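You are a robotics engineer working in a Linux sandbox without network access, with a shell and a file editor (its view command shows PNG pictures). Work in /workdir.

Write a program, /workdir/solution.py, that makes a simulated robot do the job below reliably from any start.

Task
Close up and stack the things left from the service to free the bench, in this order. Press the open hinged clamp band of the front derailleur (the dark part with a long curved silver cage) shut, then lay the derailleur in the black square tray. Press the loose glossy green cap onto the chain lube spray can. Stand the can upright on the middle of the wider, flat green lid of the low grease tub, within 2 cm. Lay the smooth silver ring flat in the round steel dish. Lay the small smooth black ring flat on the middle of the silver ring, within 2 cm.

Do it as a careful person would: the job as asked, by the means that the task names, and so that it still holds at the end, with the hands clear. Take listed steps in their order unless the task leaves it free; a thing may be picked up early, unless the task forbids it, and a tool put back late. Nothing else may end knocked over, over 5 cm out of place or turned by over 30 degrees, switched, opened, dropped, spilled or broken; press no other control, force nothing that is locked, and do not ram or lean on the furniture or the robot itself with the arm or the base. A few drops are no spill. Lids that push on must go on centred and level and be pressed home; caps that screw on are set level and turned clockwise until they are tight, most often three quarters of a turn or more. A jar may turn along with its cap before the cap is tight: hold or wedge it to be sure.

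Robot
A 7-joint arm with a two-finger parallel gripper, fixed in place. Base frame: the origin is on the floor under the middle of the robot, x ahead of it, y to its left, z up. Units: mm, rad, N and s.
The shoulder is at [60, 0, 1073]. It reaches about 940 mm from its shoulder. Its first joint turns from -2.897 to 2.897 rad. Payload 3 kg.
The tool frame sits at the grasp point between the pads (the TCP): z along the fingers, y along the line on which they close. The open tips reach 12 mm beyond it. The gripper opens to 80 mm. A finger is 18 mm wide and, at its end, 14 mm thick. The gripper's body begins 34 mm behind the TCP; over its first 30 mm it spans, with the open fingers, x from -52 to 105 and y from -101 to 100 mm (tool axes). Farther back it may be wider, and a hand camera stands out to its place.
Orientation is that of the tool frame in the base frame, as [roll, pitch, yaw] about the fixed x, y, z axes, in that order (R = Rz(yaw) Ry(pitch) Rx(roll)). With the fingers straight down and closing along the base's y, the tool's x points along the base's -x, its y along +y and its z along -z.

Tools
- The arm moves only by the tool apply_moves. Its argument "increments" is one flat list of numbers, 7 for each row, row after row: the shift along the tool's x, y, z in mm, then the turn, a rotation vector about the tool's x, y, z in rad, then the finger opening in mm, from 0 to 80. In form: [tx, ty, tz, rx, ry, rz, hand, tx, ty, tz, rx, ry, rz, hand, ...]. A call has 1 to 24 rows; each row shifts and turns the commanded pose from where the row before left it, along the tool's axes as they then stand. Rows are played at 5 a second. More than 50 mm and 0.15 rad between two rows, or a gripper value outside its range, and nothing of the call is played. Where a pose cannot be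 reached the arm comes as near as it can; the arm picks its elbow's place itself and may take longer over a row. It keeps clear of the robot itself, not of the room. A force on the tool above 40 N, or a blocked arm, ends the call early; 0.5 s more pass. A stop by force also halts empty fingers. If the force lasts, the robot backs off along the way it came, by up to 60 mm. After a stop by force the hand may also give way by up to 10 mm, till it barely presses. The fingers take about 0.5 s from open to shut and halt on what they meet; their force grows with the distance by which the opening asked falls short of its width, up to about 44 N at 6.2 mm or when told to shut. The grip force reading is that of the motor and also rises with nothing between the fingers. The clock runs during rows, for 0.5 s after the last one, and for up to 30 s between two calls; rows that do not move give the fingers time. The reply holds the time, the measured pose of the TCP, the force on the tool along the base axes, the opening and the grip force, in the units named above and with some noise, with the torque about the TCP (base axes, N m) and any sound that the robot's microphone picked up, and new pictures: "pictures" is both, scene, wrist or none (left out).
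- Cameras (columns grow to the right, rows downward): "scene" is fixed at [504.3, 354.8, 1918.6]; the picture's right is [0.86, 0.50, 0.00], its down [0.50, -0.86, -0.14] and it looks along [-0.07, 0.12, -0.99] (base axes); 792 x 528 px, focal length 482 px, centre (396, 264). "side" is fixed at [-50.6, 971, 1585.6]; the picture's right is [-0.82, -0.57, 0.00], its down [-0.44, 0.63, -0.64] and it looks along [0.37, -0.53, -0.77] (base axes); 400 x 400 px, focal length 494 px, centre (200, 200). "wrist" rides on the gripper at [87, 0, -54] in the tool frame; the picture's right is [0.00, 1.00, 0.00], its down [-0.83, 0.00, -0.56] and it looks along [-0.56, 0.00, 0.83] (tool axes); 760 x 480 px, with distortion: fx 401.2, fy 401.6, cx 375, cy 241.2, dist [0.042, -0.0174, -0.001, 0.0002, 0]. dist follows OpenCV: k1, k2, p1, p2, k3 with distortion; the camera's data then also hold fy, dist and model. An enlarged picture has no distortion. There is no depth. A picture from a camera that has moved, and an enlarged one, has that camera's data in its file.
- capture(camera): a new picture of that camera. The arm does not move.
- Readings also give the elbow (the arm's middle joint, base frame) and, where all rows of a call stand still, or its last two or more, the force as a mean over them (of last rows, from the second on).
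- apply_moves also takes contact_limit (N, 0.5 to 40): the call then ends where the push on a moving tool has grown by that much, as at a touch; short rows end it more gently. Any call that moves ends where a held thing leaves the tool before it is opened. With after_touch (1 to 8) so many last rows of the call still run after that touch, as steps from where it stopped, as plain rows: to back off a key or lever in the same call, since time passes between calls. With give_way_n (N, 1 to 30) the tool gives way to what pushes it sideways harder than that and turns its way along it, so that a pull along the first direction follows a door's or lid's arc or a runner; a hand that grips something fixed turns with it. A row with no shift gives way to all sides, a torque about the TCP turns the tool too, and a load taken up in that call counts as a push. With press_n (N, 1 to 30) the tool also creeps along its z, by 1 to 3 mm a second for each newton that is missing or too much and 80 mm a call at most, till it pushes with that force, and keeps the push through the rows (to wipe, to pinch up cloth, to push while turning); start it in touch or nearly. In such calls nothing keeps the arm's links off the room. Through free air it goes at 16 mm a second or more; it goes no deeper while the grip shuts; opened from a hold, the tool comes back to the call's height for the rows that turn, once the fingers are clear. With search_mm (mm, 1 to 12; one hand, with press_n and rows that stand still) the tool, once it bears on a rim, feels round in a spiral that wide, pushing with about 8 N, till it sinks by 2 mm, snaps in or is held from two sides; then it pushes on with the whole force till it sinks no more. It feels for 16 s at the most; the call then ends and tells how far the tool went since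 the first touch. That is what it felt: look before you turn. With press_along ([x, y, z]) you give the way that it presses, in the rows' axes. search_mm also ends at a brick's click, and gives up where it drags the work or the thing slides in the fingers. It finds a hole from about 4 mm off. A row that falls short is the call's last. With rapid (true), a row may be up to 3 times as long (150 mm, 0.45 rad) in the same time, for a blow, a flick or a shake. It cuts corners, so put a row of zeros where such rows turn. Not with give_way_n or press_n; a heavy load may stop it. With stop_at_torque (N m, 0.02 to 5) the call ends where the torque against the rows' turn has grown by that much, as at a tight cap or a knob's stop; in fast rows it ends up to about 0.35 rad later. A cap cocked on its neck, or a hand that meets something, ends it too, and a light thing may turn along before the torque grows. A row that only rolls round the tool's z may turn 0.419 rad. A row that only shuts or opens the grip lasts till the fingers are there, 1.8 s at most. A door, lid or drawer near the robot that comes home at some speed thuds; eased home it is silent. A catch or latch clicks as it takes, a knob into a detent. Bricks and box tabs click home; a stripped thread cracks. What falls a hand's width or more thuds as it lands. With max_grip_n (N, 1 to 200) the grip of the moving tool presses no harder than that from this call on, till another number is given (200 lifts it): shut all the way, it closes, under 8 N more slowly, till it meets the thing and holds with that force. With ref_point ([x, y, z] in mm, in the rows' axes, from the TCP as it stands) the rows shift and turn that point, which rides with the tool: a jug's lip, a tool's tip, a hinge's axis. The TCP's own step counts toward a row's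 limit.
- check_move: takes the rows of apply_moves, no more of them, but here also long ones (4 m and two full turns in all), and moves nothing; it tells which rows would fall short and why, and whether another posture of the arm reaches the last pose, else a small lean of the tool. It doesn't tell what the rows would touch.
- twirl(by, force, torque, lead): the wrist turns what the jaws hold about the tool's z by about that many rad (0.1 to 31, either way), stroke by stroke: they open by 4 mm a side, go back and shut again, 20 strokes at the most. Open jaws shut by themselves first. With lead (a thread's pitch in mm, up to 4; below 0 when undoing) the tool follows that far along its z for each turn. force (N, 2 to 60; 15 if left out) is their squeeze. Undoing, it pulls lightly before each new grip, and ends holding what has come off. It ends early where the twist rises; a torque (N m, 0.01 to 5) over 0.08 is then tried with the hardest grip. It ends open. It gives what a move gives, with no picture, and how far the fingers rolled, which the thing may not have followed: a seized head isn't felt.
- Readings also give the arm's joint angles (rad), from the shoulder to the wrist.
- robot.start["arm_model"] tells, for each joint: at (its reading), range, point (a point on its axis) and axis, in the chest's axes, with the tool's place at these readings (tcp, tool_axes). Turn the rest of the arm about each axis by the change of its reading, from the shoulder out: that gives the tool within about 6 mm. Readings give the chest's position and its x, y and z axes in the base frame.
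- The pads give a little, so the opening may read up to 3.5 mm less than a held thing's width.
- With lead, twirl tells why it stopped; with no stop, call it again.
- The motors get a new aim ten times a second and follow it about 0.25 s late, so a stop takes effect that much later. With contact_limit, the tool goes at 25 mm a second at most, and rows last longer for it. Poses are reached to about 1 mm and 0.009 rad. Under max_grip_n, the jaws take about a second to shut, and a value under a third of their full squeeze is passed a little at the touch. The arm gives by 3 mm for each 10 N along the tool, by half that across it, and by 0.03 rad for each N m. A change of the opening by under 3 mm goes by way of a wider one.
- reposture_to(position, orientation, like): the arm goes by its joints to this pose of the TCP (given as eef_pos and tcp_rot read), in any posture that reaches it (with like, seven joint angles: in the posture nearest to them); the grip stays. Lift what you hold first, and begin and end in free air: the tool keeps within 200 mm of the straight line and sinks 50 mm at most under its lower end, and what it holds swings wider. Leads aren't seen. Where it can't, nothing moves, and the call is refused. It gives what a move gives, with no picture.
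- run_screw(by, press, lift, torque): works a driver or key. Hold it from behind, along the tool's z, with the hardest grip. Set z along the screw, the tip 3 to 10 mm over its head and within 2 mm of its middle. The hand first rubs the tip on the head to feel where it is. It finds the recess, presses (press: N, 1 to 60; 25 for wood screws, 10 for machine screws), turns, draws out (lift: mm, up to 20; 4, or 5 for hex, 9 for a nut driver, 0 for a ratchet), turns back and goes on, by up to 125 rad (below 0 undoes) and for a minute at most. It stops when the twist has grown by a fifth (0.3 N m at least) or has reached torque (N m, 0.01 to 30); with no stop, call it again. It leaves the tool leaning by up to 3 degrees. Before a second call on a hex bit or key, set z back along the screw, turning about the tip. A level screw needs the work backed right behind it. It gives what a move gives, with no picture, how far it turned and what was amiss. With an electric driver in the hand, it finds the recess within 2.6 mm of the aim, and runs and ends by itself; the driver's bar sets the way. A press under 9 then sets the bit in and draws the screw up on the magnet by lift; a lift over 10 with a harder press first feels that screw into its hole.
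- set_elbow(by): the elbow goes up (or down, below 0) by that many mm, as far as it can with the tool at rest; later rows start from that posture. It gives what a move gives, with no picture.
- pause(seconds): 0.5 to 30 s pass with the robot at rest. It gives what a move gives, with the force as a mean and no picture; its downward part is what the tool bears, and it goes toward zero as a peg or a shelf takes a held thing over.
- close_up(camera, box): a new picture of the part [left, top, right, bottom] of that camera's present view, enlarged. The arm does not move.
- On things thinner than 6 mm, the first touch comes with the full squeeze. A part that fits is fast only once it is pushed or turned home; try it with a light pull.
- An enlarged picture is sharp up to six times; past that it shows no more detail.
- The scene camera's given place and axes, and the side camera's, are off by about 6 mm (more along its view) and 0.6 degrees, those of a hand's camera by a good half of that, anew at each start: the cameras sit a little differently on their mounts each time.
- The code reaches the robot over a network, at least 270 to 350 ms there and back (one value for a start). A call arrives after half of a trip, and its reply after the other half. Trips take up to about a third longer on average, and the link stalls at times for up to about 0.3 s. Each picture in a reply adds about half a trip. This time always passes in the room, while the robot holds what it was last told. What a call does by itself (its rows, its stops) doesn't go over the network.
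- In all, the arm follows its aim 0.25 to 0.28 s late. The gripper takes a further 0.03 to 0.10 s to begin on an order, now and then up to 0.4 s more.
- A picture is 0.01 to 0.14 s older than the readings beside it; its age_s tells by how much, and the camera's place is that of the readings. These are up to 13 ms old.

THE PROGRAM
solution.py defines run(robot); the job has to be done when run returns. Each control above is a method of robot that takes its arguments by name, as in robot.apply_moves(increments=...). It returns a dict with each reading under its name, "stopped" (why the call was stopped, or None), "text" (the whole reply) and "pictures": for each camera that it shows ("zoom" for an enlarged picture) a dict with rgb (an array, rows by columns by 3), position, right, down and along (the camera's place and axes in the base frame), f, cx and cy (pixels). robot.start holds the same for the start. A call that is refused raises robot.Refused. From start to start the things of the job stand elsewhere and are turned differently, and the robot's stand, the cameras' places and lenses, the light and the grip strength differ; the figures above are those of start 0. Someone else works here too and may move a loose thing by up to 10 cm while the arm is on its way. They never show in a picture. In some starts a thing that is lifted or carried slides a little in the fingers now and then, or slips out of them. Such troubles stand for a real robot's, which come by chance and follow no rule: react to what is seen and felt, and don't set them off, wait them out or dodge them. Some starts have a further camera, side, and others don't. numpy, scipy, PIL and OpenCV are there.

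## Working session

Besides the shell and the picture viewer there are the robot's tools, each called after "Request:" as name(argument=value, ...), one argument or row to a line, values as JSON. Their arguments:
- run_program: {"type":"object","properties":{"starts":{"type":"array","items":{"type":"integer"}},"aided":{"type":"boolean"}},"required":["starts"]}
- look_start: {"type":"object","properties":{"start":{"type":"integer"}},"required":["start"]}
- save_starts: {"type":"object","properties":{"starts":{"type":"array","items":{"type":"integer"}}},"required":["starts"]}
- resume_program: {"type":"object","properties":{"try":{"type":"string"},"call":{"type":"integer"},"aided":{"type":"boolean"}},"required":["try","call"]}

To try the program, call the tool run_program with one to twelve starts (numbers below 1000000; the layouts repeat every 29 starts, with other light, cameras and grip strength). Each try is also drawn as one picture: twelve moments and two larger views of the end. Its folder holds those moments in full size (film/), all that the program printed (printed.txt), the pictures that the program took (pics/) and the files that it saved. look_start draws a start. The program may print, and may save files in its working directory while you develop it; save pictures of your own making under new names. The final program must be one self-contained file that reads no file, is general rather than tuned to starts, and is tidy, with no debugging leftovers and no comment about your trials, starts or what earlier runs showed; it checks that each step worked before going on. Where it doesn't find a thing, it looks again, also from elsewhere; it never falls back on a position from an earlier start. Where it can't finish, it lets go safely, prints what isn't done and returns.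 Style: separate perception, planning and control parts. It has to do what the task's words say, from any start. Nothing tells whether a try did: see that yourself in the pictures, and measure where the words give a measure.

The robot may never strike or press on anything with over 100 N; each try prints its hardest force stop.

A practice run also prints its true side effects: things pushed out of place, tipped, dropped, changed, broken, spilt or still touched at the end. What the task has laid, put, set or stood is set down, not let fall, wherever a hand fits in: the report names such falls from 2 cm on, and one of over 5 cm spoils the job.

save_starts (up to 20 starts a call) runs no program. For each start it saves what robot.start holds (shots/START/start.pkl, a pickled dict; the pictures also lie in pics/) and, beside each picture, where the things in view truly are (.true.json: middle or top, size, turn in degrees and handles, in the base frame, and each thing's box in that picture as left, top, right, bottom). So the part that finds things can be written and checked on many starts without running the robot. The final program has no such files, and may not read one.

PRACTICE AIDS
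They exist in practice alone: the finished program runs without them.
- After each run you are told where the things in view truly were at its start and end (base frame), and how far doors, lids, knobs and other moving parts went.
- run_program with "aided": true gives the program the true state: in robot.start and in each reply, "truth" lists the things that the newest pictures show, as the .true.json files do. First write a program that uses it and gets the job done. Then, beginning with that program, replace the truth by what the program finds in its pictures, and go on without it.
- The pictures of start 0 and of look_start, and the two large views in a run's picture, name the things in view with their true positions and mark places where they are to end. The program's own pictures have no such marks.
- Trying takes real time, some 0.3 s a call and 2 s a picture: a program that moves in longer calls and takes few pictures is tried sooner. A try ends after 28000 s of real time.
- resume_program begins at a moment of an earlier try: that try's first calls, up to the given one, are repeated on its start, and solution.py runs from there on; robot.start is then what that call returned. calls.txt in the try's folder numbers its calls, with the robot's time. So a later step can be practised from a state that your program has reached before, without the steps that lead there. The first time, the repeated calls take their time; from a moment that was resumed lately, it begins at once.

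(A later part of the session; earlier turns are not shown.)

```bash
cd /workdir && cat src/p2_planning.py
```

```text
# ======================================================================================
# Planning: what the arm reaches, what the hand clears, and how things are held and placed
# ======================================================================================

FINGER_TIP, FINGER_WIDTH, PAD_MIDDLE, PALM, END_GRIP, TIP_GAP = 12.0, 18.0, 4.5, 34.0, 12.0, 2.4
CLUTTER_HEIGHT, TRAVEL_HEIGHT, REACH = 45.0, 265.0, 950.0


def tool_axes(bearing, lean=0.0):
    """Fingers down, the camera's side towards the bearing; lean tips the fingers that way."""
    return about_z(bearing) @ rot([0.0, -lean, 0.0]) @ np.diag([1.0, -1.0, -1.0])


class ArmModel:
    """The arm's joints: which tool poses it reaches with its elbow up, and the ways between them."""

    def __init__(self, start):
        model, chest = start["arm_model"], np.array(start["chest position"])
        self.angles, self.limits = np.array(model["at"]), np.array(model["range"])
        self.points, self.axes = np.array(model["point"]) + chest, [unit(a) for a in model["axis"]]
        self.tool = Pose(np.array(model["tcp"]) + chest, np.array(model["tool_axes"]).T)
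        self.shoulder, self.middle_roll = self.points[0], self.limits[6].mean()

    def forward(self, angles):
        """The tool's pose, and a point on and the direction of each joint's axis."""
        moved, points, axes = Pose(), [], []
        for point, axis, change in zip(self.points, self.axes, angles - self.angles):
            points.append(moved.world(point))
            axes.append(moved.R @ axis)
            turn = rot(axis * change)
            moved = moved @ Pose(point - turn @ point, turn)
        return moved @ self.tool, np.array(points), np.array(axes)

    def solve(self, pose):
        """Joint angles for a tool pose with the upper arm unturned, or None."""
        _, azimuth, _, _, _, roll = self.split(pose)
        angles = np.array([azimuth, 0.5, 0.0, 1.7, 0.0, 0.8, roll])
        low, high = self.limits[:, 0] + 0.08, self.limits[:, 1] - 0.08
        low[3], low[5] = 0.6, 0.12
        for _ in range(25):
            tool, points, axes = self.forward(angles)
            error = np.append((pose.p - tool.p) / 300, cv2.Rodrigues(pose.R @ tool.R.T)[0])
            if np.linalg.norm(error) < 2e-3:
                return angles
            jacobian = np.vstack([np.cross(axes, tool.p - points).T / 300, axes.T]) * [1, 1, 0, 1, 1, 1, 1]
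            step = jacobian.T @ np.linalg.solve(jacobian @ jacobian.T + 1e-3 * np.eye(6), error)
            angles = np.clip(angles + step * min(1.0, 0.5 / np.abs(step).max()), low, high)
        return None

    def strain(self, pose):
        """A cost that grows as the pose takes the joints near their ends; infinite beyond them."""
        q = self.solve(pose)
        if q is None:
            return math.inf
        excess = [1.5 * (abs(q[6] - self.middle_roll) - 1.9), 5 * (1.1 - q[3]), 3 * (0.5 - q[5]), abs(q[4]) - 0.8]
        return float(np.sum(np.maximum(excess, 0) ** 2))

    def split(self, pose):
        """A tool pose as radius, azimuth, height, two angles of lean and the wrist's roll."""
        x, y, _ = pose.p - self.shoulder
        azimuth = math.atan2(y, x)
        R = about_z(-azimuth) @ pose.R
        lean = swing(-UP, R[:, 2])
        roll = wrap(math.pi - Pose(R=rot(-lean) @ R).yaw - self.middle_roll) + self.middle_roll
        return np.array([math.hypot(x, y), azimuth, pose.p[2], *lean[:2], roll])

    def join(self, parts):
        radius, azimuth, z, lean_x, lean_y, roll = parts
        R = about_z(azimuth) @ rot([lean_x, lean_y, 0.0]) @ tool_axes(math.pi - roll)
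        return Pose(self.shoulder + radius * heading(azimuth), R).at_height(z)

    def between(self, start, end, shares):
        a, b = self.split(start), self.split(end)
        return [self.join(a + (b - a) * share) for share in shares]

    def leg(self, start, end, pace):
        """Poses from start to end, at most pace apart, that ease in and out."""
        marks = self.between(start, end, np.linspace(0, 1, 7))
        shift, turn = 6 * np.max([a.gap(b) for a, b in zip(marks, marks[1:])], axis=0)
        count = max(1, math.ceil(math.pi / 2 * max(shift / pace, turn / 0.14)))
        return self.between(start, end, (1 - np.cos(np.arange(1, count + 1) * math.pi / count)) / 2)

    def leaned_out(self, pose, angle):
        """The pose with the fingers tipped away from the shoulder, which adds to the reach."""
        return pose.turned(angle * heading(self.split(pose)[1] - math.pi / 2), pose.p)


# A way to hold a thing: the TCP in the thing's frame, the width between the pads, and their opening before and after.
Grip = namedtuple("Grip", "cost tcp width opening")


class Hold:
    """A thing in the hand: its shape, the grip, its pose in the tool's frame, and where it was taken."""

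    def __init__(self, shape, grip, pose=None, origin=None):
        self.shape, self.grip, self.origin = shape, grip, origin
        self.pose = pose or grip.tcp.inverse()

    def tool_for(self, thing):
        return thing @ self.pose.inverse()

    def swung(self, angle):
        """The hold after a fallen thing has turned towards upright by the angle between the pads."""
        return Hold(self.shape, self.grip, self.pose.turned(-angle * self.pose.R[:, 1], UP * PAD_MIDDLE), self.origin)


TIPS, FINGERS, BODY = slice(2), slice(8), slice(8, None)


def hand_boxes(opening):
    """The hand as boxes (low corner, high corner) in the tool's frame, from the finger tips to the wrist."""
    half = opening / 2
    slices = [(14.5, -7, 11), (19, -15, -7), (24, -25, -15), (29, -36, -25)]
    fingers = [np.sort([(-10, side * half, low), (10, side * (half + thick), high)], axis=0)
               for thick, low, high in slices for side in (-1, 1)]
    body = [((-33, -102, -105), (33, 102, -PALM)), ((-54, -40, -105), (0, 40, -PALM - 4)),
            ((0, -50, -95), (106, 50, -PALM)), ((-55, -55, -215), (55, 55, -105)), ((-95, -95, -330), (95, 95, -165))]
    return np.array(fingers + body, float)


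def box_distances(boxes, points):
    """The distance from each box to each point."""
    beyond = np.maximum(np.maximum(boxes[:, :1] - points, points - boxes[:, 1:]), 0)
    return np.linalg.norm(beyond, axis=2)


def lowest_corner(tool, boxes):
    return tool.p[2] + (boxes * tool.R[2]).min(1).sum(1).min()


def across(shape, cost, tcp):
    return Grip(cost, tcp, 2 * shape.radius, min(80.0, 2 * shape.radius + 15))


def round_grips(shape, leans):
    """Ways to hold an upright round thing from above."""
    grips = []
    for lean in leans:
        depth = min(23.0, (PALM - 4 - 32 * math.sin(lean)) / math.cos(lean))
        lowest = FINGER_TIP * math.cos(lean) + 9 * math.sin(lean) + TIP_GAP
        grips.append(across(shape, 4 * lean, Pose([0, 0, max(shape.height - depth, lowest)], tool_axes(0, lean))))
    return grips


def ring_grips(shape):
    """A ring is held across; where there is no room for that, by its wall, with one finger inside."""
    inside = math.sqrt(RING_BORE ** 2 - FINGER_WIDTH ** 2 / 4)
    width = shape.radius - inside
    walls = [Grip(4.0, Pose([0, side * (inside + width / 2), FINGER_TIP + TIP_GAP], tool_axes(0)), width, width + 9)
             for side in (-1, 1)]
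    return round_grips(shape, [0, 0.15]) + walls


def fallen_grips(shape, pose, heights, depths=(PAD_MIDDLE, 8.0)):
    """Ways to hold a fallen round thing across its wall at these heights, the first preferred.

    The fingers point more or less down and reach past its axis by more or less; the palm stays clear of it.
    """
    grips = []
    for height, depth, lean in itertools.product(heights, depths, np.arange(-4, 5) * 0.22):
        for R in tool_axes(0, pose.tilt + lean), tool_axes(math.pi, -pose.tilt - lean):
            tcp = Pose(UP * height - depth * R[:, 2], R)
            if box_distances(hand_boxes(0)[BODY], tcp.local(shape.skin)).min() > 2.5:
                grips.append(across(shape, 0.7 * heights.index(height) + 0.2 * (depth - PAD_MIDDLE) + abs(lean), tcp))
    return grips


CLAMP_SIDES = [tool_axes(math.pi / 2), tool_axes(-math.pi / 2)]
LEANS = [0, 0.15, 0.3, 0.42, 0.54, 0.66]
GRIPS = {DERAILLEUR: [Grip(0.0, Pose([HINGE[0], -14, 24], R), BAND_WIDTH, BAND_WIDTH + 10) for R in CLAMP_SIDES],
         CAP: round_grips(CAP, LEANS), CAPPED_CAN: round_grips(CAPPED_CAN, LEANS),
         SILVER_RING: ring_grips(SILVER_RING), BLACK_RING: ring_grips(BLACK_RING)}
SAG = {DERAILLEUR: 20.0}  # Its body may swing down about the band's hinge while it is carried.


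def band_stroke():
    """TCP points (derailleur's frame) at which the shut fingers swing the band nearly shut.

    The fingers' near edge first pushes the lug over the top; their far edge then bears on the bow.
    """
    lug = [Pose(HINGE, rot([a, 0, 0])).world([0, 39, 4]) + [0, -9, 12.5] for a in np.radians(np.arange(100, 39, -5))]
    bow = [Pose(HINGE, rot([-a, 0, 0])).world([0, 11, 28.5]) + [0, 9, 12.5] for a in np.radians(np.arange(5, 36, 5))]
    return [lug[0] - [0, 7.5, 0.7]] + lug + bow


BAND_PRESSED = BAND_CENTRE + UP * (BAND_RADIUS + 12.8)


class Planner:
    """Chooses tool poses and routes from what is known of the bench."""

    def __init__(self, model, bench):
        self.model, self.bench = model, bench

    def surroundings(self, near, reach, without=()):
        skins = [pose.world(shape.skin) for shape, pose in self.bench.poses.items()
                 if shape not in without and flat_distance(pose.p, near) < reach + shape.radius]
        return np.vstack(skins + [np.full((1, 3), 1e5)])

    def crowding(self, tool, opening, without, litter=None):
        """A cost for how near the hand comes to the bench and other things, at a pose and on the way down."""
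        boxes, points = hand_boxes(opening), self.surroundings(tool.p, 350, without)
        gap = min(box_distances(boxes, tool.raised(rise).local(points)).min() for rise in (0, 40, 90, 150))
        gap = min(gap, 2 * (lowest_corner(tool, boxes[BODY]) - self.bench.height - 7))
        if gap < 1 or lowest_corner(tool, boxes[FINGERS]) < self.bench.height + 2:
            return math.inf
        cost = 6 * max(0.0, 1 - gap / 35) ** 3 + 2 * max(0.0, 4 - gap)
        if litter is not None and len(litter):
            gaps = box_distances(boxes[TIPS], tool.local(level(litter[:, :2], tool.p[2]))).min(0)
            cost += min(3.0, 0.2 * np.maximum(0, 1 - gaps / 10).sum())
        return cost

    def best(self, options, start, opening, without, litter=None):
        """The cheapest of the options (cost, tool pose, ...), with its whole cost first."""
        roll = self.model.split(start)[5]
        ranked = sorted([(option[0] + 0.15 * abs(self.model.split(option[1])[5] - roll), k)
                         for k, option in enumerate(options)])
        best = (math.inf,)
        for cost, k in ranked:
            tool = options[k][1]
            for extra in (lambda: self.model.strain(tool), lambda: self.crowding(tool, opening, without, litter),
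                          lambda: self.model.strain(tool.at_height(max(tool.p[2], self.bench.height + TRAVEL_HEIGHT)))):
                if cost < best[0]:
                    cost += extra()
            if cost < best[0]:
                best = (cost, *options[k][1:])
        return best

    def leaning(self, tools, costs=None):
        """Options for tool poses that may be tipped a little where the arm is short of reach."""
        return [(cost + 25 * angle, self.model.leaned_out(tool, angle))
                for tool, cost in zip(tools, costs or [0.0] * len(tools)) for angle in (0.0, 0.08, 0.16)]

    def pick(self, shape, grip, start, litter=None):
        """The cost and the tool pose for taking the thing with this grip, best with the pads level."""
        pose, fingers = self.bench.poses[shape], hand_boxes(grip.opening)[FINGERS]
        if isinstance(shape, Turned):
            floor = self.bench.heights(shape)[0] + 2
            options = [(8 * abs(tool.R[2, 1]), tool) for tool in (pose.spun(turn) @ grip.tcp for turn in BEARINGS)
                       if tool.axis[2] < -0.6 and lowest_corner(tool, fingers) > floor]
        else:
            options = self.leaning([pose @ grip.tcp])
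        return self.best(options, start, grip.opening, [shape], litter)

    def centred(self, hold, target, rise, start):
        """The cost and the tool pose for setting a round thing on the target's middle."""
        pose = self.bench.poses[target]
        options = [(0.0, hold.tool_for(Pose(pose.p + UP * rise, about_z(bearing)))) for bearing in BEARINGS]
        return self.best(options, start, hold.grip.opening, [hold.shape, target])

    def in_tray(self, hold, wheels, start):
        """The cost and the tool pose for laying the derailleur on a free part of the tray's floor."""
        tray = self.bench.poses[TRAY]
        fingers = hold.pose.local(lattice([-10, 10], [-32, -14, 14, 32], [0]))
        low = np.vstack([DERAILLEUR.skin[DERAILLEUR.skin[:, 2] < 1], fingers, lattice([0, 12], [-36, -18, 0, 18], [0])])
        high = DERAILLEUR.skin[DERAILLEUR.skin[:, 2] > 30]
        body = hold.pose.local(np.vstack([lattice([-33, 33], [-102, 102], [0]), lattice([106], [-50, 50], [0])]))
        places = lattice(np.arange(-45, 46, 5), np.arange(-60, 61, 5), [0])
        nearest = cKDTree(np.vstack([wheels[:, :2], [[1e4, 1e4]]]))
        tools, costs = [], []
        for turn in np.radians(np.arange(0, 360, 10)):
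            foot, cage, hand = (places[:, None, :2] + (part @ about_z(turn).T)[:, :2] for part in (low, high, body))
            cost = (np.maximum(np.abs(foot) - TRAY_INSIDE + 10, 0).max((1, 2)) * 1.0
                    + np.maximum(9 - nearest.query(foot)[0], 0).sum(1) * 0.3
                    + np.maximum(np.abs(cage) - TRAY_INSIDE - 4, 0).max((1, 2)) * 0.06
                    + np.maximum(np.abs(hand) - TRAY_INSIDE - 35, 0).max((1, 2)) * 0.02
                    + np.linalg.norm(places, axis=1) * 0.01)
            grips = tray.world(places + about_z(turn) @ hold.pose.inverse().p)
            ranges = np.linalg.norm((grips - self.model.shoulder)[:, :2], axis=1)
            for k in {cost.argmin(), (cost + np.maximum(ranges - 765, 0) * 0.1).argmin()}:
                tools.append(hold.tool_for(tray @ Pose(places[k] + UP * TRAY_FLOOR, about_z(turn))))
                costs.append(cost[k])
        return self.best(self.leaning(tools, costs), start, hold.grip.opening, [DERAILLEUR, TRAY])

    def righted(self, hold, start):
        """The cost and the tool pose for setting a thing down at home, so nearly upright that it drops onto its foot.

        A cap that cannot be turned so far at once is laid on its side.
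        """
        shape, options = hold.shape, []
        middle = self.bench.homes[shape].world(UP * shape.height / 2)
        rests = [0.0, math.pi / 2] if shape is CAP else [0.0]
        shorts = [0.0] if shape is CAPPED_CAN else [0.0, 0.2, 0.35, 0.5]
        for rest, short, bearing in itertools.product(rests, shorts, BEARINGS):
            thing = Pose(middle, tipped(bearing, rest + short)) @ Pose(-UP * shape.height / 2)
            tool = hold.tool_for(thing.raised(self.bench.height - self.bench.heights(shape, thing)[0]))
            if tool.axis[2] < -0.6:
                options.append((7 * rest + 15 * short ** 2 + 6 * (1 + tool.axis[2]), tool))
        return self.best(options, start, hold.grip.opening, [shape])

    def aside(self, hold, lying, litter, start):
        """The cost and the tool pose for laying a thing down near where it lay, with its top freer and in reach.

        It is either shifted a little, or swung about its top and drawn along by its foot.
        """
        shape, options = hold.shape, []
        others = cKDTree(np.vstack([self.surroundings(lying.p, 400, [shape]), litter])[:, :2])
        flat = Pose(lying.p, tipped(lying.bearing, math.pi / 2)).at_height(self.bench.height + shape.radius)
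        places = [flat.shifted(shift) for shift in np.vstack([circle(25, 0, 12), circle(50, 0, 12)])]
        places += [flat.turned(UP * turn, flat.world(UP * shape.height)) @ Pose(-UP * draw)
                   for turn in np.linspace(-1.5, 1.5, 9) for draw in (50, 100, 150)]
        for place in places:
            spine = place.world(np.outer(np.linspace(15, shape.height - END_GRIP, 9), UP))
            gaps = others.query(spine[:, :2])[0]
            cost = (np.maximum(shape.radius + 8 - gaps, 0).sum() + max(0.0, shape.radius + 35 - gaps[-1])
                    + max(0.0, flat_distance(spine[-1], self.model.shoulder) - 750) + 0.07 * place.gap(flat)[0])
            options += [(0.3 * cost + 4 * abs(spin), hold.tool_for(place.spun(spin)))
                        for spin in np.linspace(-0.5, 0.5, 5)]
        return self.best(options, start, hold.grip.opening, [shape])

    def back(self, hold, start):
        """The cost and the tool pose for setting a held thing down where it was taken."""
        turns = BEARINGS if isinstance(hold.shape, Turned) and hold.origin.tilt < 0.1 else [0.0]
        options = [(0.0, hold.tool_for(Pose(hold.origin.p, about_z(turn) @ hold.origin.R))) for turn in turns]
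        return self.best(options, start, hold.grip.opening, [hold.shape])

    def lookout(self, goal, rise, hold):
        """The pose for a last look from above the goal; a leaning hand looks past its load."""
        sideways = goal.axis * [1, 1, 0] if hold else np.zeros(3)
        return goal.raised(rise).shifted(-130 * sideways * (np.linalg.norm(sideways) > 0.1))

    def grip(self, shape, grips, place, start):
        """The grip that serves best both for taking the thing and for the given way of placing it."""
        best, best_cost = None, math.inf
        for grip in sorted(grips, key=lambda option: option.cost):
            cost = grip.cost
            if cost < best_cost:
                cost += self.pick(shape, grip, start)[0]
            if cost < best_cost:
                cost += place(Hold(shape, grip))[0]
            if cost < best_cost:
                best, best_cost = grip, cost
        return best

    def band_press(self, start):
        """The cost and the tool pose at which the stroke on the band begins."""
        pose = self.bench.poses[DERAILLEUR]
        return self.best(self.leaning([pose @ Pose(band_stroke()[0], R) for R in CLAMP_SIDES]), start, 0, [DERAILLEUR])

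    def viewpoint(self, point, camera, sight, axes, higher=0):
        """The tool pose at travel height from which the point lies along sight (camera's frame)."""
        line = axes @ camera.R @ unit(sight)
        pose = Pose(point - axes @ camera.p, axes)
        height = max(self.bench.height + TRAVEL_HEIGHT, point[2] + 170) + higher
        return pose.shifted(line * (height - pose.p[2]) / line[2])

    def view_of(self, point, camera, start, held, side=None):
        """The cost and a tool pose from which the hand camera sees the point, from a side if one is given.

        Held things stay level.
        """
        if held:
            axes = [(0.0, about_z(bearing) @ start.R) for bearing in BEARINGS]
        else:
            axes = [(2 * abs(lean), tool_axes(bearing, lean)) for bearing in BEARINGS for lean in (0, 0.3, -0.25)]
        if side is not None:
            axes = [(cost + 3 * (1 - R[:, 0] @ side), R) for cost, R in axes]
        sight = [0, -0.35 if held else -0.1, 1]
        options = [(cost, self.viewpoint(point, camera, sight, R)) for cost, R in axes]
        return self.best(options, start, 80, self.bench.poses)

    def calibration_points(self):
        """Points of the bench for the calibration, first those that the hand can go all round."""
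        points = [pose.p for pose in self.bench.poses.values()]
        points.sort(key=lambda point: abs(flat_distance(point, self.model.shoulder) - 570))
        return points[:3] + self.sweep()[:2]

    def calibration_views(self, point, camera):
        """Tool poses that show a point of the bench under well different rolls, leans and ranges."""
        back = self.model.split(Pose(point, tool_axes(0)))[1] + math.pi
        poses = []
        for roll, lean, aside, higher in ((-2.6, 0.5, 0.0, 0), (-1.4, 0.0, 0.4, 0), (1.3, 0.25, -0.4, 0),
                                          (0.0, 0.0, -0.3, 130), (0.0, 0.0, 0.1, 0)):
            trials = [self.viewpoint(point, camera, [aside, -0.1, 1], tool_axes(back - roll * share, lean), higher)
                      for share in (1.0, 0.8, 0.6, 0.4)]
            poses += [pose for pose in trials if self.model.strain(pose) < 1][:1]
        return poses

    def sweep(self):
        """Points that together cover the bench within reach, nearest to the known things first."""
        points = [self.model.shoulder * [1, 1, 0] + radius * heading(azimuth) + UP * self.bench.height
                  for radius in (480, 760) for azimuth in np.arange(-1.5, 1.9, 240 / radius)]
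        known = [pose.p for pose in self.bench.poses.values()] or [points[0]]
        return sorted(points, key=lambda point: min(flat_distance(point, other) for other in known))

    def crossing_height(self, start, goal, opening, hold):
        """The least height at which the hand goes across: high when empty, low but clear with a load."""
        height = self.bench.height + TRAVEL_HEIGHT
        if hold is None:
            return height
        way = self.model.between(start, goal, np.linspace(0, 1, 4 + int(flat_distance(start.p, goal.p) / 25)))
        hull, sag = hold.shape.hull, SAG.get(hold.shape, 5.0)
        parts = [(Pose(), hand_boxes(opening)), (hold.pose, np.array([[hull.min(0) - UP * sag, hull.max(0)]]))]
        sunk = max(pose.p[2] - self.bench.heights(hold.shape, pose @ hold.pose)[0] for pose in way) + sag
        height = max(min(height, goal.p[2]), self.bench.height + CLUTTER_HEIGHT + sunk)
        points = self.surroundings(start.p, 2000, [hold.shape])
        while any(box_distances(boxes, (pose.at_height(height) @ frame).local(points)).min() < 9
                  for pose in way for frame, boxes in parts):
            height += 10
        return height
```

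```bash
cd /workdir && cat src/p4_job.py
```

```text
# ======================================================================================
# The job: each step, the check that it holds, and their order
# ======================================================================================

TRIES_A_STEP, TRIES_IN_ALL = 6, 24
Step = namedtuple("Step", "name do holds")


class Job:
    def __init__(self, robot):
        self.handler = Handler(robot)
        self.arm, self.planner, self.bench = self.handler.arm, self.handler.planner, self.handler.bench
        self.steps = [Step("press the clamp band shut", self.shut_band, self.band_is_shut),
                      Step("lay the derailleur in the tray", self.lay_derailleur, self.derailleur_is_in_tray),
                      Step("press the cap onto the can", self.press_cap, self.cap_is_on),
                      Step("stand the can on the grease tub", self.stand_can, self.can_is_on_tub),
                      Step("lay the silver ring in the dish", self.lay_silver_ring, self.silver_ring_is_in_dish),
                      Step("lay the black ring on the silver ring", self.lay_black_ring, self.black_ring_is_on_silver)]
        self.done, self.doubted = set(), set()

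    # ------------------------------------------------------------------------ the steps

    def shut_band(self):
        handler, arm = self.handler, self.arm
        handler.find(DERAILLEUR)
        arm.jaws = 0.0
        start = handler.approach(DERAILLEUR, lambda: self.planner.band_press(arm.pose), 55)
        pose = self.bench.poses[DERAILLEUR]
        arm.settle(start)
        arm.play([Pose(pose.world(point), start.R) for point in band_stroke()[1:]], 15.0)
        pressed = Pose(pose.world(BAND_PRESSED), start.R)
        arm.move(arm.pose.raised(10), GUARDED_PACE)
        arm.creep(pressed.raised(10))
        touched = arm.feel(pressed.raised(-11), 10.0, 1.0)
        height = arm.pose.p[2] - pressed.p[2]
        handler.travel(arm.pose.raised(80))
        may_rock = DERAILLEUR in handler.dropped
        if not may_rock and (not touched or abs(height) > 3):
            raise Setback("the fingers did not come to rest on the shut band")

    def lay_derailleur(self):
        def place(hold):
            tray = self.bench.poses[TRAY]
            wheels = tray.local(clutter(self.handler.found_in[TRAY], tray.p + UP * 9, 125))
            inside = np.all(np.abs(wheels[:, :2]) < np.array(TRAY_INSIDE) - 10, axis=1)
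            return self.planner.in_tray(hold, wheels[inside], self.arm.pose)

        if DERAILLEUR in self.handler.dropped and self.handler.find(DERAILLEUR).tilt < 0.15:
            self.shut_band()  # A fall may have sprung it.
        self.handler.find(TRAY)
        self.handler.take(DERAILLEUR, place, 90)
        self.handler.put(TRAY, place, 60, 120)

    def centring_on(self, target, rise):
        return lambda hold: self.planner.centred(hold, target, rise, self.arm.pose)

    def press_cap(self):
        handler, arm, place = self.handler, self.arm, self.centring_on(CAN, CAP_SEAT)
        handler.find(CAN)
        handler.take(CAP, place, 60)
        seat = handler.approach(CAN, lambda: place(handler.hold), 48)
        handler.travel(seat.raised(48))
        arm.settle(seat.raised(42))
        unladen = arm.weight()
        if not self.cap_snaps_home(seat) and not self.can_comes_along(unladen):
            raise Setback("the cap did not go home")
        del self.bench.poses[CAN]
        handler.hold = Hold(CAPPED_CAN, handler.hold.grip, handler.hold.pose @ Pose(-UP * CAP_SEAT))
        handler.let_go(70)

    def cap_snaps_home(self, seat):
        """Set the cap on the can and press it, harder each time; tells whether it was heard to snap."""
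        try:
            self.handler.set_down(seat)
            for force in (15.0, 23.0, 30.0):
                self.arm.feel(self.arm.pose.raised(-35), force, TOUCH_PACE)
                if self.arm.heard("snap"):
                    return True
        except Setback as setback:
            print(f"pressing the cap: {setback}")
        return False

    def can_comes_along(self, unladen):
        """Try the cap with a light pull: when it is fast, the hand bears the can's weight."""
        arm = self.arm
        self.handler.check_hold()
        arm.settle(arm.pose.raised(8))
        fast = arm.weight() > unladen + 1.4
        if fast:
            arm.feel(arm.pose.raised(-20), 5.0, 1.0)
        return fast

    def stand_can(self):
        self.stack(CAPPED_CAN, TUB, TUB.height, 22, 70)

    def lay_silver_ring(self):
        self.stack(SILVER_RING, DISH, DISH_FLOOR, 75, 110)

    def lay_black_ring(self):
        self.stack(BLACK_RING, SILVER_RING, SILVER_RING.height, 55, 100)

    def stack(self, shape, target, top, rise, retreat):
        place = self.centring_on(target, top)
        self.handler.find(target)
        self.handler.take(shape, place, 55)
        self.handler.put(target, place, rise, retreat)

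    # ------------------------------------------------------------------------ the checks

    def band_is_shut(self):
        """The band is looked at along its hinge, from the side on which nothing covers it."""
        known = self.bench.poses[DERAILLEUR]
        self.handler.aim_camera(known.world(BAND_CENTRE), -known.R[:, 0])
        pose = self.handler.find(DERAILLEUR)
        return band_opening(self.handler.view, pose) < math.radians(7)

    def derailleur_is_in_tray(self):
        pose, tray = self.handler.find(DERAILLEUR), self.bench.poses.get(TRAY)
        return tray is not None and bool(np.all(np.abs(tray.local(pose.p)[:2]) < np.array(TRAY_INSIDE) - 15))

    def cap_is_on(self):
        pose = self.handler.find(CAPPED_CAN)
        if green_share(self.handler.view, pose, disc(24, 160)) < 0.3:
            self.bench.poses[CAN] = self.bench.poses.pop(CAPPED_CAN)
            self.bench.upset.add(CAP)
        return CAPPED_CAN in self.bench.poses

    def rests_on(self, shape, target, within):
        pose, under = self.handler.find(shape), self.bench.poses[target]
        return flat_distance(pose.p, under.p) < within and pose.p[2] > under.p[2] + 5 and pose.tilt < 0.08

    def can_is_on_tub(self):
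        return self.rests_on(CAPPED_CAN, TUB, 10)

    def silver_ring_is_in_dish(self):
        return self.rests_on(SILVER_RING, DISH, 35)

    def black_ring_is_on_silver(self):
        return self.rests_on(BLACK_RING, SILVER_RING, 6)

    # ------------------------------------------------------------------------ the order

    def undone(self):
        return [step for step in self.steps if step not in self.done]

    def review(self):
        """Find what was upset, look again at the steps that are in doubt, and reopen those that no longer hold."""
        for shape in list(self.bench.upset):
            self.handler.find(shape)
        for step in self.steps:
            if step in self.doubted & self.done and not step.holds():
                print(f"{step.name}: it no longer holds")
                self.done.remove(step)
            self.doubted.discard(step)

    def attempt(self, step):
        """Do a step and check it. Till it holds, the step before it is in doubt; after the last, the earlier ones."""
        self.doubted.update(self.steps[:self.steps.index(step)][-1:])
        step.do()
        if not step.holds():
            raise Setback("it does not hold")
        self.done.add(step)
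        self.doubted = set() if self.undone() else set(self.steps[:-2])

    def work(self):
        self.handler.survey([CAN, CAP, TUB, DISH, SILVER_RING, BLACK_RING, TRAY, DERAILLEUR])
        tried = []
        for _ in range(TRIES_IN_ALL):
            try:
                self.review()
                if not self.undone() or tried.count(self.undone()[0]) == TRIES_A_STEP:
                    return
                tried.append(self.undone()[0])
                self.attempt(tried[-1])
            except Setback as setback:
                print(f"{tried[-1].name}: {setback}")
                self.handler.recover()


def run(robot):
    job = Job(robot)
    try:
        job.work()
    except Exception as reason:  # Whatever ends the work, the hand must still be freed.
        print(f"Stopping: {reason}")
    job.handler.recover()
    print("Not done: " + "; ".join(step.name for step in job.undone()) if job.undone() else "All steps are done.")
```

```bash
cd /workdir && cat src/p3_control.py
```

```text
# ======================================================================================
# Control: moving the arm, looking with its camera, taking things and setting them down
# ======================================================================================

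FREE_PACE, CARRY_PACE, GUARDED_PACE, TOUCH_PACE = 42.0, 25.0, 4.5, 1.5  # mm a row
LIGHT_GRIP, FULL_GRIP = 6.0, 200.0
SLIDE = 18.0  # How far a load may have slid in the fingers unseen.


class Setback(Exception):
    """Something went otherwise than planned; the step may be tried again."""


class Missing(Exception):
    """A thing of the job was not found anywhere."""


class Arm:
    """The robot's moves, each reckoned from the pose that it last reported."""

    def __init__(self, robot, model):
        self.robot, self.model, self.jaws = robot, model, 80.0
        self.read(robot.start)

    def read(self, reply):
        self.reply, self.opening = reply, reply["opening"]
        self.pose = Pose(reply["eef_pos"], Rotation.from_euler("xyz", reply["tcp_rot"]).as_matrix())

    def call(self, control, **arguments):
        try:
            self.read(control(**arguments))
        except self.robot.Refused as refusal:
            raise Setback(f"the robot refused a move: {refusal}") from refusal

    def play(self, poses, limit=None, **options):
        """Go through the poses. With a force limit, tells whether a touch ended the move."""
        rows = [[*a.local(b.p), *rotvec(a.R.T @ b.R), self.jaws] for a, b in zip([self.pose] + poses, poses)]
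        if limit:
            options["contact_limit"] = limit
        for k in range(0, len(rows), 24):
            self.call(self.robot.apply_moves, increments=np.ravel(rows[k:k + 24]).tolist(), **options)
            stopped = self.reply["stopped"]
            if stopped and limit and "force" in stopped:
                return True
            if stopped:
                raise Setback(stopped)
        if self.pose.gap(poses[-1])[0] > 15:
            raise Setback("the arm fell short of its aim")
        return False

    def move(self, goal, pace):
        if np.max(np.array(self.pose.gap(goal)) / [0.5, 0.005]) > 1:
            self.play(self.model.leg(self.pose, goal, pace))

    def feel(self, goal, limit, pace=GUARDED_PACE):
        """Go slowly to the goal or to a touch; tells whether it touched."""
        shift, turn = self.pose.gap(goal)
        count = max(1, math.ceil(shift / pace), math.ceil(turn / 0.05))
        return self.play(self.model.between(self.pose, goal, np.arange(1, count + 1) / count), limit)

    def creep(self, goal):
        """Go slowly to a goal in free air."""
        if self.feel(goal, 7.0) and self.feel(goal, 7.0):
            raise Setback("the hand met something on its way")

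    def settle(self, goal):
        """Creep to the goal, and correct what is left of the error."""
        for _ in range(3):
            self.creep(goal)
            if np.max(np.array(self.pose.gap(goal)) / [1.0, 0.01]) < 1:
                break

    def untwist(self):
        """Long moves let the elbow drift aside till the first joint runs out; bring it back up."""
        if abs(self.reply["joint angles"][2]) > 0.5:
            self.call(self.robot.set_elbow, by=150)
        angles = self.model.solve(self.pose) if abs(self.reply["joint angles"][2]) > 0.3 else None
        if angles is not None:
            with contextlib.suppress(self.robot.Refused):
                self.read(self.robot.reposture_to(position=self.reply["eef_pos"], orientation=self.reply["tcp_rot"],
                                                  like=angles.tolist()))

    def set_jaws(self, opening, force=FULL_GRIP):
        self.jaws = min(float(opening), 80.0)
        self.play([self.pose] * 3, max_grip_n=force)

    def weight(self):
        self.call(self.robot.pause, seconds=2.0)
        return -self.reply["force"][2]

    def heard(self, sound):
        return any(line.startswith("heard") and sound in line for line in self.reply["text"].splitlines())


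class Handler:
    """Finds things with the cameras, and takes and places them under the hand camera's eye."""

    def __init__(self, robot):
        self.robot, self.bench = robot, Bench()
        self.model = ArmModel(robot.start)
        self.planner, self.arm = Planner(self.model, self.bench), Arm(robot, self.model)
        self.camera = self.arm.pose.inverse() @ camera_pose(robot.start["pictures"]["wrist"])
        self.fixed_cameras = [name for name in ("scene", "side") if name in robot.start["pictures"]]
        self.mount, self.hold, self.dropped = None, None, set()
        self.view, self.view_reply, self.found_in = None, None, {}

    # ------------------------------------------------------------------------ moving

    def travel(self, goal):
        """Go up, across and down to the goal; down by feel where something near stands higher."""
        arm, pace = self.arm, CARRY_PACE if self.hold else FREE_PACE
        if flat_distance(arm.pose.p, goal.p) > 15 or arm.pose.gap(goal)[1] > 0.2:
            height = self.planner.crossing_height(arm.pose, goal, arm.opening, self.hold)
            for pose in (arm.pose, goal):
                arm.move(pose.at_height(max(pose.p[2], height)), pace)
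                if self.hold is None:
                    arm.untwist()
        near = self.planner.surroundings(goal.p, 220)[:-1]
        clear = near[:, 2].max() + 25 if len(near) else 0
        if goal.p[2] < min(clear, arm.pose.p[2]):
            arm.move(goal.at_height(min(clear, arm.pose.p[2])), CARRY_PACE)
            arm.creep(goal)
        else:
            arm.move(goal, CARRY_PACE if goal.p[2] < arm.pose.p[2] else pace)
        self.check_hold()

    def rise(self):
        self.travel(self.arm.pose.at_height(max(self.arm.pose.p[2], self.bench.height + TRAVEL_HEIGHT)))

    @staticmethod
    def chosen(plan, what):
        if math.isinf(plan[0]):
            raise Setback(f"the arm has no clear way to {what}")
        return plan[1]

    # ------------------------------------------------------------------------ looking

    def look(self):
        """The hand camera's picture from here, with the fingers and what they hold left out.

        The camera's place is reckoned from the tool's reading, so that sight and moves agree.
        """
        if self.view_reply is not self.arm.reply:
            picture = self.robot.capture(camera="wrist")["pictures"]["wrist"]
            tool = Pose(self.arm.pose.p, camera_pose(picture).R @ self.camera.R.T)
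            view = View(picture, tool @ self.camera, self.mount)
            for hull in finger_hulls(self.arm.opening):
                view.hide(tool.world(hull))
            if self.hold:
                held = tool @ self.hold.pose
                if isinstance(self.hold.shape, Turned):
                    held = held_pose(view, self.hold.shape, held, tool)
                    self.hold.pose = tool.inverse() @ held
                for part in self.hold.shape.parts:
                    view.hide(held.world(part))
            self.view, self.view_reply = view, self.arm.reply
        return self.view

    def aim_camera(self, point, side=None):
        """Bring the point into view; tells whether the arm could."""
        plan = self.planner.view_of(point, self.camera, self.arm.pose, self.hold, side)
        if not math.isinf(plan[0]):
            self.travel(plan[1])
        return not math.isinf(plan[0])

    def survey(self, shapes):
        """Take leads from the start's pictures, calibrate the hand camera, and confirm each thing with it."""
        views = [View(self.robot.start["pictures"][name]) for name in ("scene", "wrist")]
        for shape in shapes:
            for view in views:
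                leads = self.bench.leads(view, shape, self.model.shoulder, REACH)
                if leads and leads[0].match + leads[0].score > 1.25:
                    self.bench.poses[shape] = leads[0].pose
                    break
        self.calibrate_camera()
        for shape in shapes:
            try:
                self.find(shape)
            except (Missing, Setback) as reason:
                print(f"survey: {reason}")
                self.bench.poses.pop(shape, None)

    def calibrate_camera(self):
        for point in self.planner.calibration_points():
            views = []
            for pose in self.planner.calibration_views(point, self.camera):
                try:
                    self.travel(pose)
                except Setback as setback:
                    print(f"calibration: {setback}")
                views.append(self.look())
            result = calibrate(views, point)
            if result:
                self.mount = result[0]
                self.bench.set_height(result[1])
                return
        raise Setback("the hand camera could not be calibrated")

    def places_to_look(self, shape):
        """Points, and sides to see them from: where it was last, where the fixed cameras show it, and everywhere."""
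        last = self.bench.poses.get(shape)
        if last is not None:
            yield last.p, None
        if last is not None and shape in self.bench.homes and shape in SURE_FROM_TWO_SIDES:
            self.bench.upset.add(shape)
            yield from ((last.p + 70 * heading(bearing), heading(bearing)) for bearing in BEARINGS[::4])
        for _ in range(2):
            for name in self.fixed_cameras:
                view = View(self.robot.capture(camera=name)["pictures"][name])
                for lead in self.bench.leads(view, shape, self.model.shoulder, REACH)[:3]:
                    yield lead.pose.p, None
            self.aim_camera(max(self.planner.sweep()[:12], key=lambda point: flat_distance(point, self.arm.pose.p)))
        yield from itertools.product(self.planner.sweep(), [None])

    def in_view(self, shape):
        """Whether the camera, from where it is, has the whole of the thing's known place near it."""
        if shape not in self.bench.poses:
            return False
        points = (self.arm.pose @ self.camera).local(self.bench.poses[shape].world(shape.hull))
        slopes = points[:, :2] / np.maximum(points[:, 2:], 1)
        return points[:, 2].max() < 480 and np.all(np.abs(slopes + [0, 0.13]) < [0.8, 0.42])

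    def see(self, shape, around):
        """The thing's pose if most of it shows from here, else None."""
        if shape in self.bench.upset:
            pose = self.see_from_two_sides(shape, around)
        else:
            pose = self.bench.recognise(self.look(), shape, around, 170)
        if pose is None or shape_support(self.view, shape, pose)[1] < 0.5:
            return None
        self.found_in[shape] = self.view
        return pose

    def see_from_two_sides(self, shape, around):
        """The pose of a thing that may lie in any way: each good lead is also looked at along its length."""
        first = self.look()
        needed = SURE_FROM_TWO_SIDES[shape] - 0.06
        leads = [s for s in self.bench.leads(first, shape, around, 170) if s.match > needed]
        while leads:
            middle, along = leads[0].middle, heading(leads[0].pose.bearing)
            near = [s for s in leads if flat_distance(s.middle, middle) < shape.radius]
            leads = [s for s in leads if s not in near]
            if self.aim_camera(middle, along if along @ (middle - first.pose.p) > 0 else -along):
                guesses = [near[:4], self.bench.leads(self.look(), shape, middle, 50)[:3]]
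                pose = self.bench.locate([first, self.view], shape, guesses)
                if pose is not None:
                    return pose
        return None

    def find(self, shape):
        """The thing's pose, from a fresh picture of the hand camera."""
        pose = self.see(shape, self.bench.poses[shape].p) if self.in_view(shape) else None
        places = self.places_to_look(shape)
        while pose is None:
            point, side = next(places, (None, None))
            if point is None:
                raise Missing(f"the {shape.name} was not found")
            if self.aim_camera(point + UP * shape.height / 2, side):
                pose = self.see(shape, point)
        return pose

    def approach(self, shape, plan, rise):
        """Hover over the planned tool pose, and give that pose as it is after a last look.

        A thing that does not show from there, yet is found again where it was, is only hidden.
        """
        hidden = False
        for _ in range(5):
            expected, goal = self.bench.poses[shape], self.chosen(plan(), f"the {shape.name}")
            held = self.hold.pose if self.hold else Pose()
            self.travel(self.planner.lookout(goal, rise, self.hold))
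            seen = self.bench.recognise(self.look(), shape, expected.p, 130) or (expected if hidden else None)
            if seen is not None:
                slide = held @ self.hold.pose.inverse() if self.hold else Pose()
                fitted = seen @ expected.inverse() @ goal @ slide
                if np.max(np.array(fitted.gap(goal)) / [10, 0.12]) < 1:
                    return fitted
            if seen is None or flat_distance(seen.p, expected.p) > 10:
                hidden = self.find(shape).gap(expected)[0] < 4
        raise Setback(f"the {shape.name} was not where it had just been seen")

    # ------------------------------------------------------------------------ handling

    def litter_around(self, shape, half=80):
        pose = self.bench.poses[shape]
        view = self.found_in[shape].without(pose.world(shape.hull), 6)
        return clutter(view, np.append(pose.world(UP * shape.height / 2)[:2], self.bench.heights(shape)[0] + 4), half)

    def take(self, shape, place, rise):
        """Take the thing with a grip that also suits the way of placing it; a fallen one is stood up first."""
        for _ in range(6):
            fallen = self.find(shape).tilt > 0.7 and isinstance(shape, Turned)
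            if not fallen and self.grasp(shape, GRIPS[shape], place, rise):
                return
            if self.bench.stands(shape) or not isinstance(shape, Turned) or not self.stand_up(shape):
                break
        raise Setback(f"the arm cannot both take and place the {shape.name}")

    def grasp(self, shape, grips, place, rise=55):
        """Take the thing with the best of the grips and lift it a little; tells whether any of them served."""
        arm = self.arm
        grip = self.planner.grip(shape, grips, place, arm.pose)
        if grip is None:
            return False
        arm.jaws = grip.opening
        goal = self.approach(shape, lambda: self.planner.pick(shape, grip, arm.pose, self.litter_around(shape)), rise)
        between_pads = unit(UP - goal.R[:, 1] * goal.R[2, 1])
        arm.settle(goal.shifted(between_pads * min(self.bench.heights(shape)[1] + 17 - goal.p[2], 40)))
        if arm.feel(goal, 6.0, 3.0):
            if arm.pose.p[2] > goal.p[2] + 3.5:
                raise Setback(f"the fingers met something on their way to the {shape.name}")
            arm.move(arm.pose.raised(1.0), TOUCH_PACE)
        arm.set_jaws(0, LIGHT_GRIP)
        arm.set_jaws(0, FULL_GRIP)
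        if abs(arm.opening - grip.width) > 4:
            raise Setback(f"the fingers did not close on the {shape.name}")
        held = arm.pose.inverse() @ self.bench.poses.pop(shape)
        held = held.shifted([0, grip.tcp.inverse().p[1] - held.p[1], 0])
        if isinstance(shape, Turned):
            held.R = rot(swing(grip.tcp.R[2], held.axis)) @ grip.tcp.R.T
        self.hold = Hold(shape, grip, held, arm.pose @ held)
        arm.move(arm.pose.raised(15), GUARDED_PACE)
        self.check_hold()
        return True

    def still_holds(self):
        return self.arm.opening > max(self.hold.grip.width - 8, 1.2)

    def check_hold(self):
        if self.hold and not self.still_holds():
            raise Setback(f"the {self.hold.shape.name} left the fingers")

    def set_down(self, goal):
        """Lower the held thing till it rests. More touches level one that sags; one that has slid stays higher."""
        sag = SAG.get(self.hold.shape, 0.0)
        self.arm.settle(goal.raised(SLIDE + 4 + sag))
        for _ in range(3):
            touched = self.arm.feel(goal.raised(-SLIDE), 9.0 if sag else 4.0, TOUCH_PACE)
            self.check_hold()
            if touched and self.arm.pose.p[2] < goal.p[2] + 5:
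                return
        if not touched or self.arm.pose.p[2] > goal.p[2] + SLIDE:
            raise Setback(f"the {self.hold.shape.name} did not come to rest where it should")

    def let_go(self, rise):
        """Open the fingers a little and draw the hand up."""
        arm, opening = self.arm, self.hold.grip.opening
        self.note_release()
        arm.set_jaws(opening)
        arm.move(arm.pose.raised(30), GUARDED_PACE * 2)
        self.travel(arm.pose.raised(rise - 30))

    def note_release(self):
        """Until it is seen again, the thing is taken to be under the hand: standing, unless it was held askew."""
        shape, pose = self.hold.shape, self.arm.pose @ self.hold.pose
        self.bench.poses[shape] = pose if pose.tilt > 0.7 else self.bench.upright(shape, pose)
        if pose.tilt > 0.19:
            self.bench.upset.add(shape)
        self.hold = None

    def put(self, target, place, rise, retreat):
        """Carry the held thing to the target, set it down as place plans it, and let go."""
        goal = self.approach(target, lambda: place(self.hold), rise)
        self.travel(goal.raised(rise))
        self.set_down(goal)
        self.let_go(retreat)

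    def stand_up(self, shape):
        """Bring a fallen round thing onto its foot at home, or a step nearer to that; tells whether the arm could."""
        pose, litter, top = self.bench.poses[shape], self.litter_around(shape, 230), shape.height - END_GRIP

        def at_home(hold):
            return self.planner.righted(hold, self.arm.pose)

        def aside(hold):
            return self.planner.aside(hold, pose, litter, self.arm.pose)

        if shape is CAPPED_CAN:
            return (self.relocate(shape, fallen_grips(shape, pose, [top], [PAD_MIDDLE]), at_home, pose.tilt)
                    or self.relocate(shape, fallen_grips(shape, pose, [80, 105, 55, 30, END_GRIP]), aside))
        heights = [top, END_GRIP, shape.height / 2] if shape is CAP else [shape.height / 2]
        return self.relocate(shape, fallen_grips(shape, pose, heights), at_home)

    def relocate(self, shape, grips, place, hang=0.0):
        """Take the thing, let it swing by the angle hang and set it down; tells whether any of the grips served."""
        if not self.grasp(shape, grips, lambda hold: place(hold.swung(hang))):
            return False
        if hang:
            self.let_hang(hang)
        goal = self.chosen(place(self.hold), f"a place for the {shape.name}")
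        self.travel(goal.raised(30))
        self.set_down(goal)
        self.let_go(70)
        return True

    def let_hang(self, angle):
        """Lift a lying thing by its top in a light grip, so that it turns upright between the pads."""
        arm, shape = self.arm, self.hold.shape
        arm.set_jaws(0, LIGHT_GRIP)
        try:
            arm.move(arm.pose.at_height(self.bench.height + shape.height + 10), 2 * GUARDED_PACE)
            arm.weight()
        finally:
            arm.set_jaws(0, FULL_GRIP)
        self.hold = self.hold.swung(angle)
        self.hold.origin = self.bench.homes[shape]
        self.check_hold()

    def recover(self):
        """After a setback: put back what is still held, open the fingers and rise."""
        for attempt in range(3):
            try:
                self.empty_hand(attempt == 0)
                self.rise()
                return
            except Setback as setback:
                print(f"freeing the hand: {setback}")

    def empty_hand(self, go_back):
        """Set a held thing down where it was taken, or else where it is; note one that is gone."""
        arm, hold = self.arm, self.hold
        arm.weight()
        if hold:
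            self.bench.upset.add(hold.shape)
        if hold is None:
            if arm.jaws == 0 and arm.opening > 2:
                arm.set_jaws(arm.opening + 10)
        elif not self.still_holds():
            self.dropped.add(hold.shape)
            self.note_release()
        else:
            if go_back:
                self.travel(self.chosen(self.planner.back(hold, arm.pose), "where the thing was taken").raised(45))
            arm.feel(arm.pose.raised(self.bench.height - 10 - (arm.pose @ hold.pose).p[2]), 5.0, 3.0)
            self.let_go(60)
```

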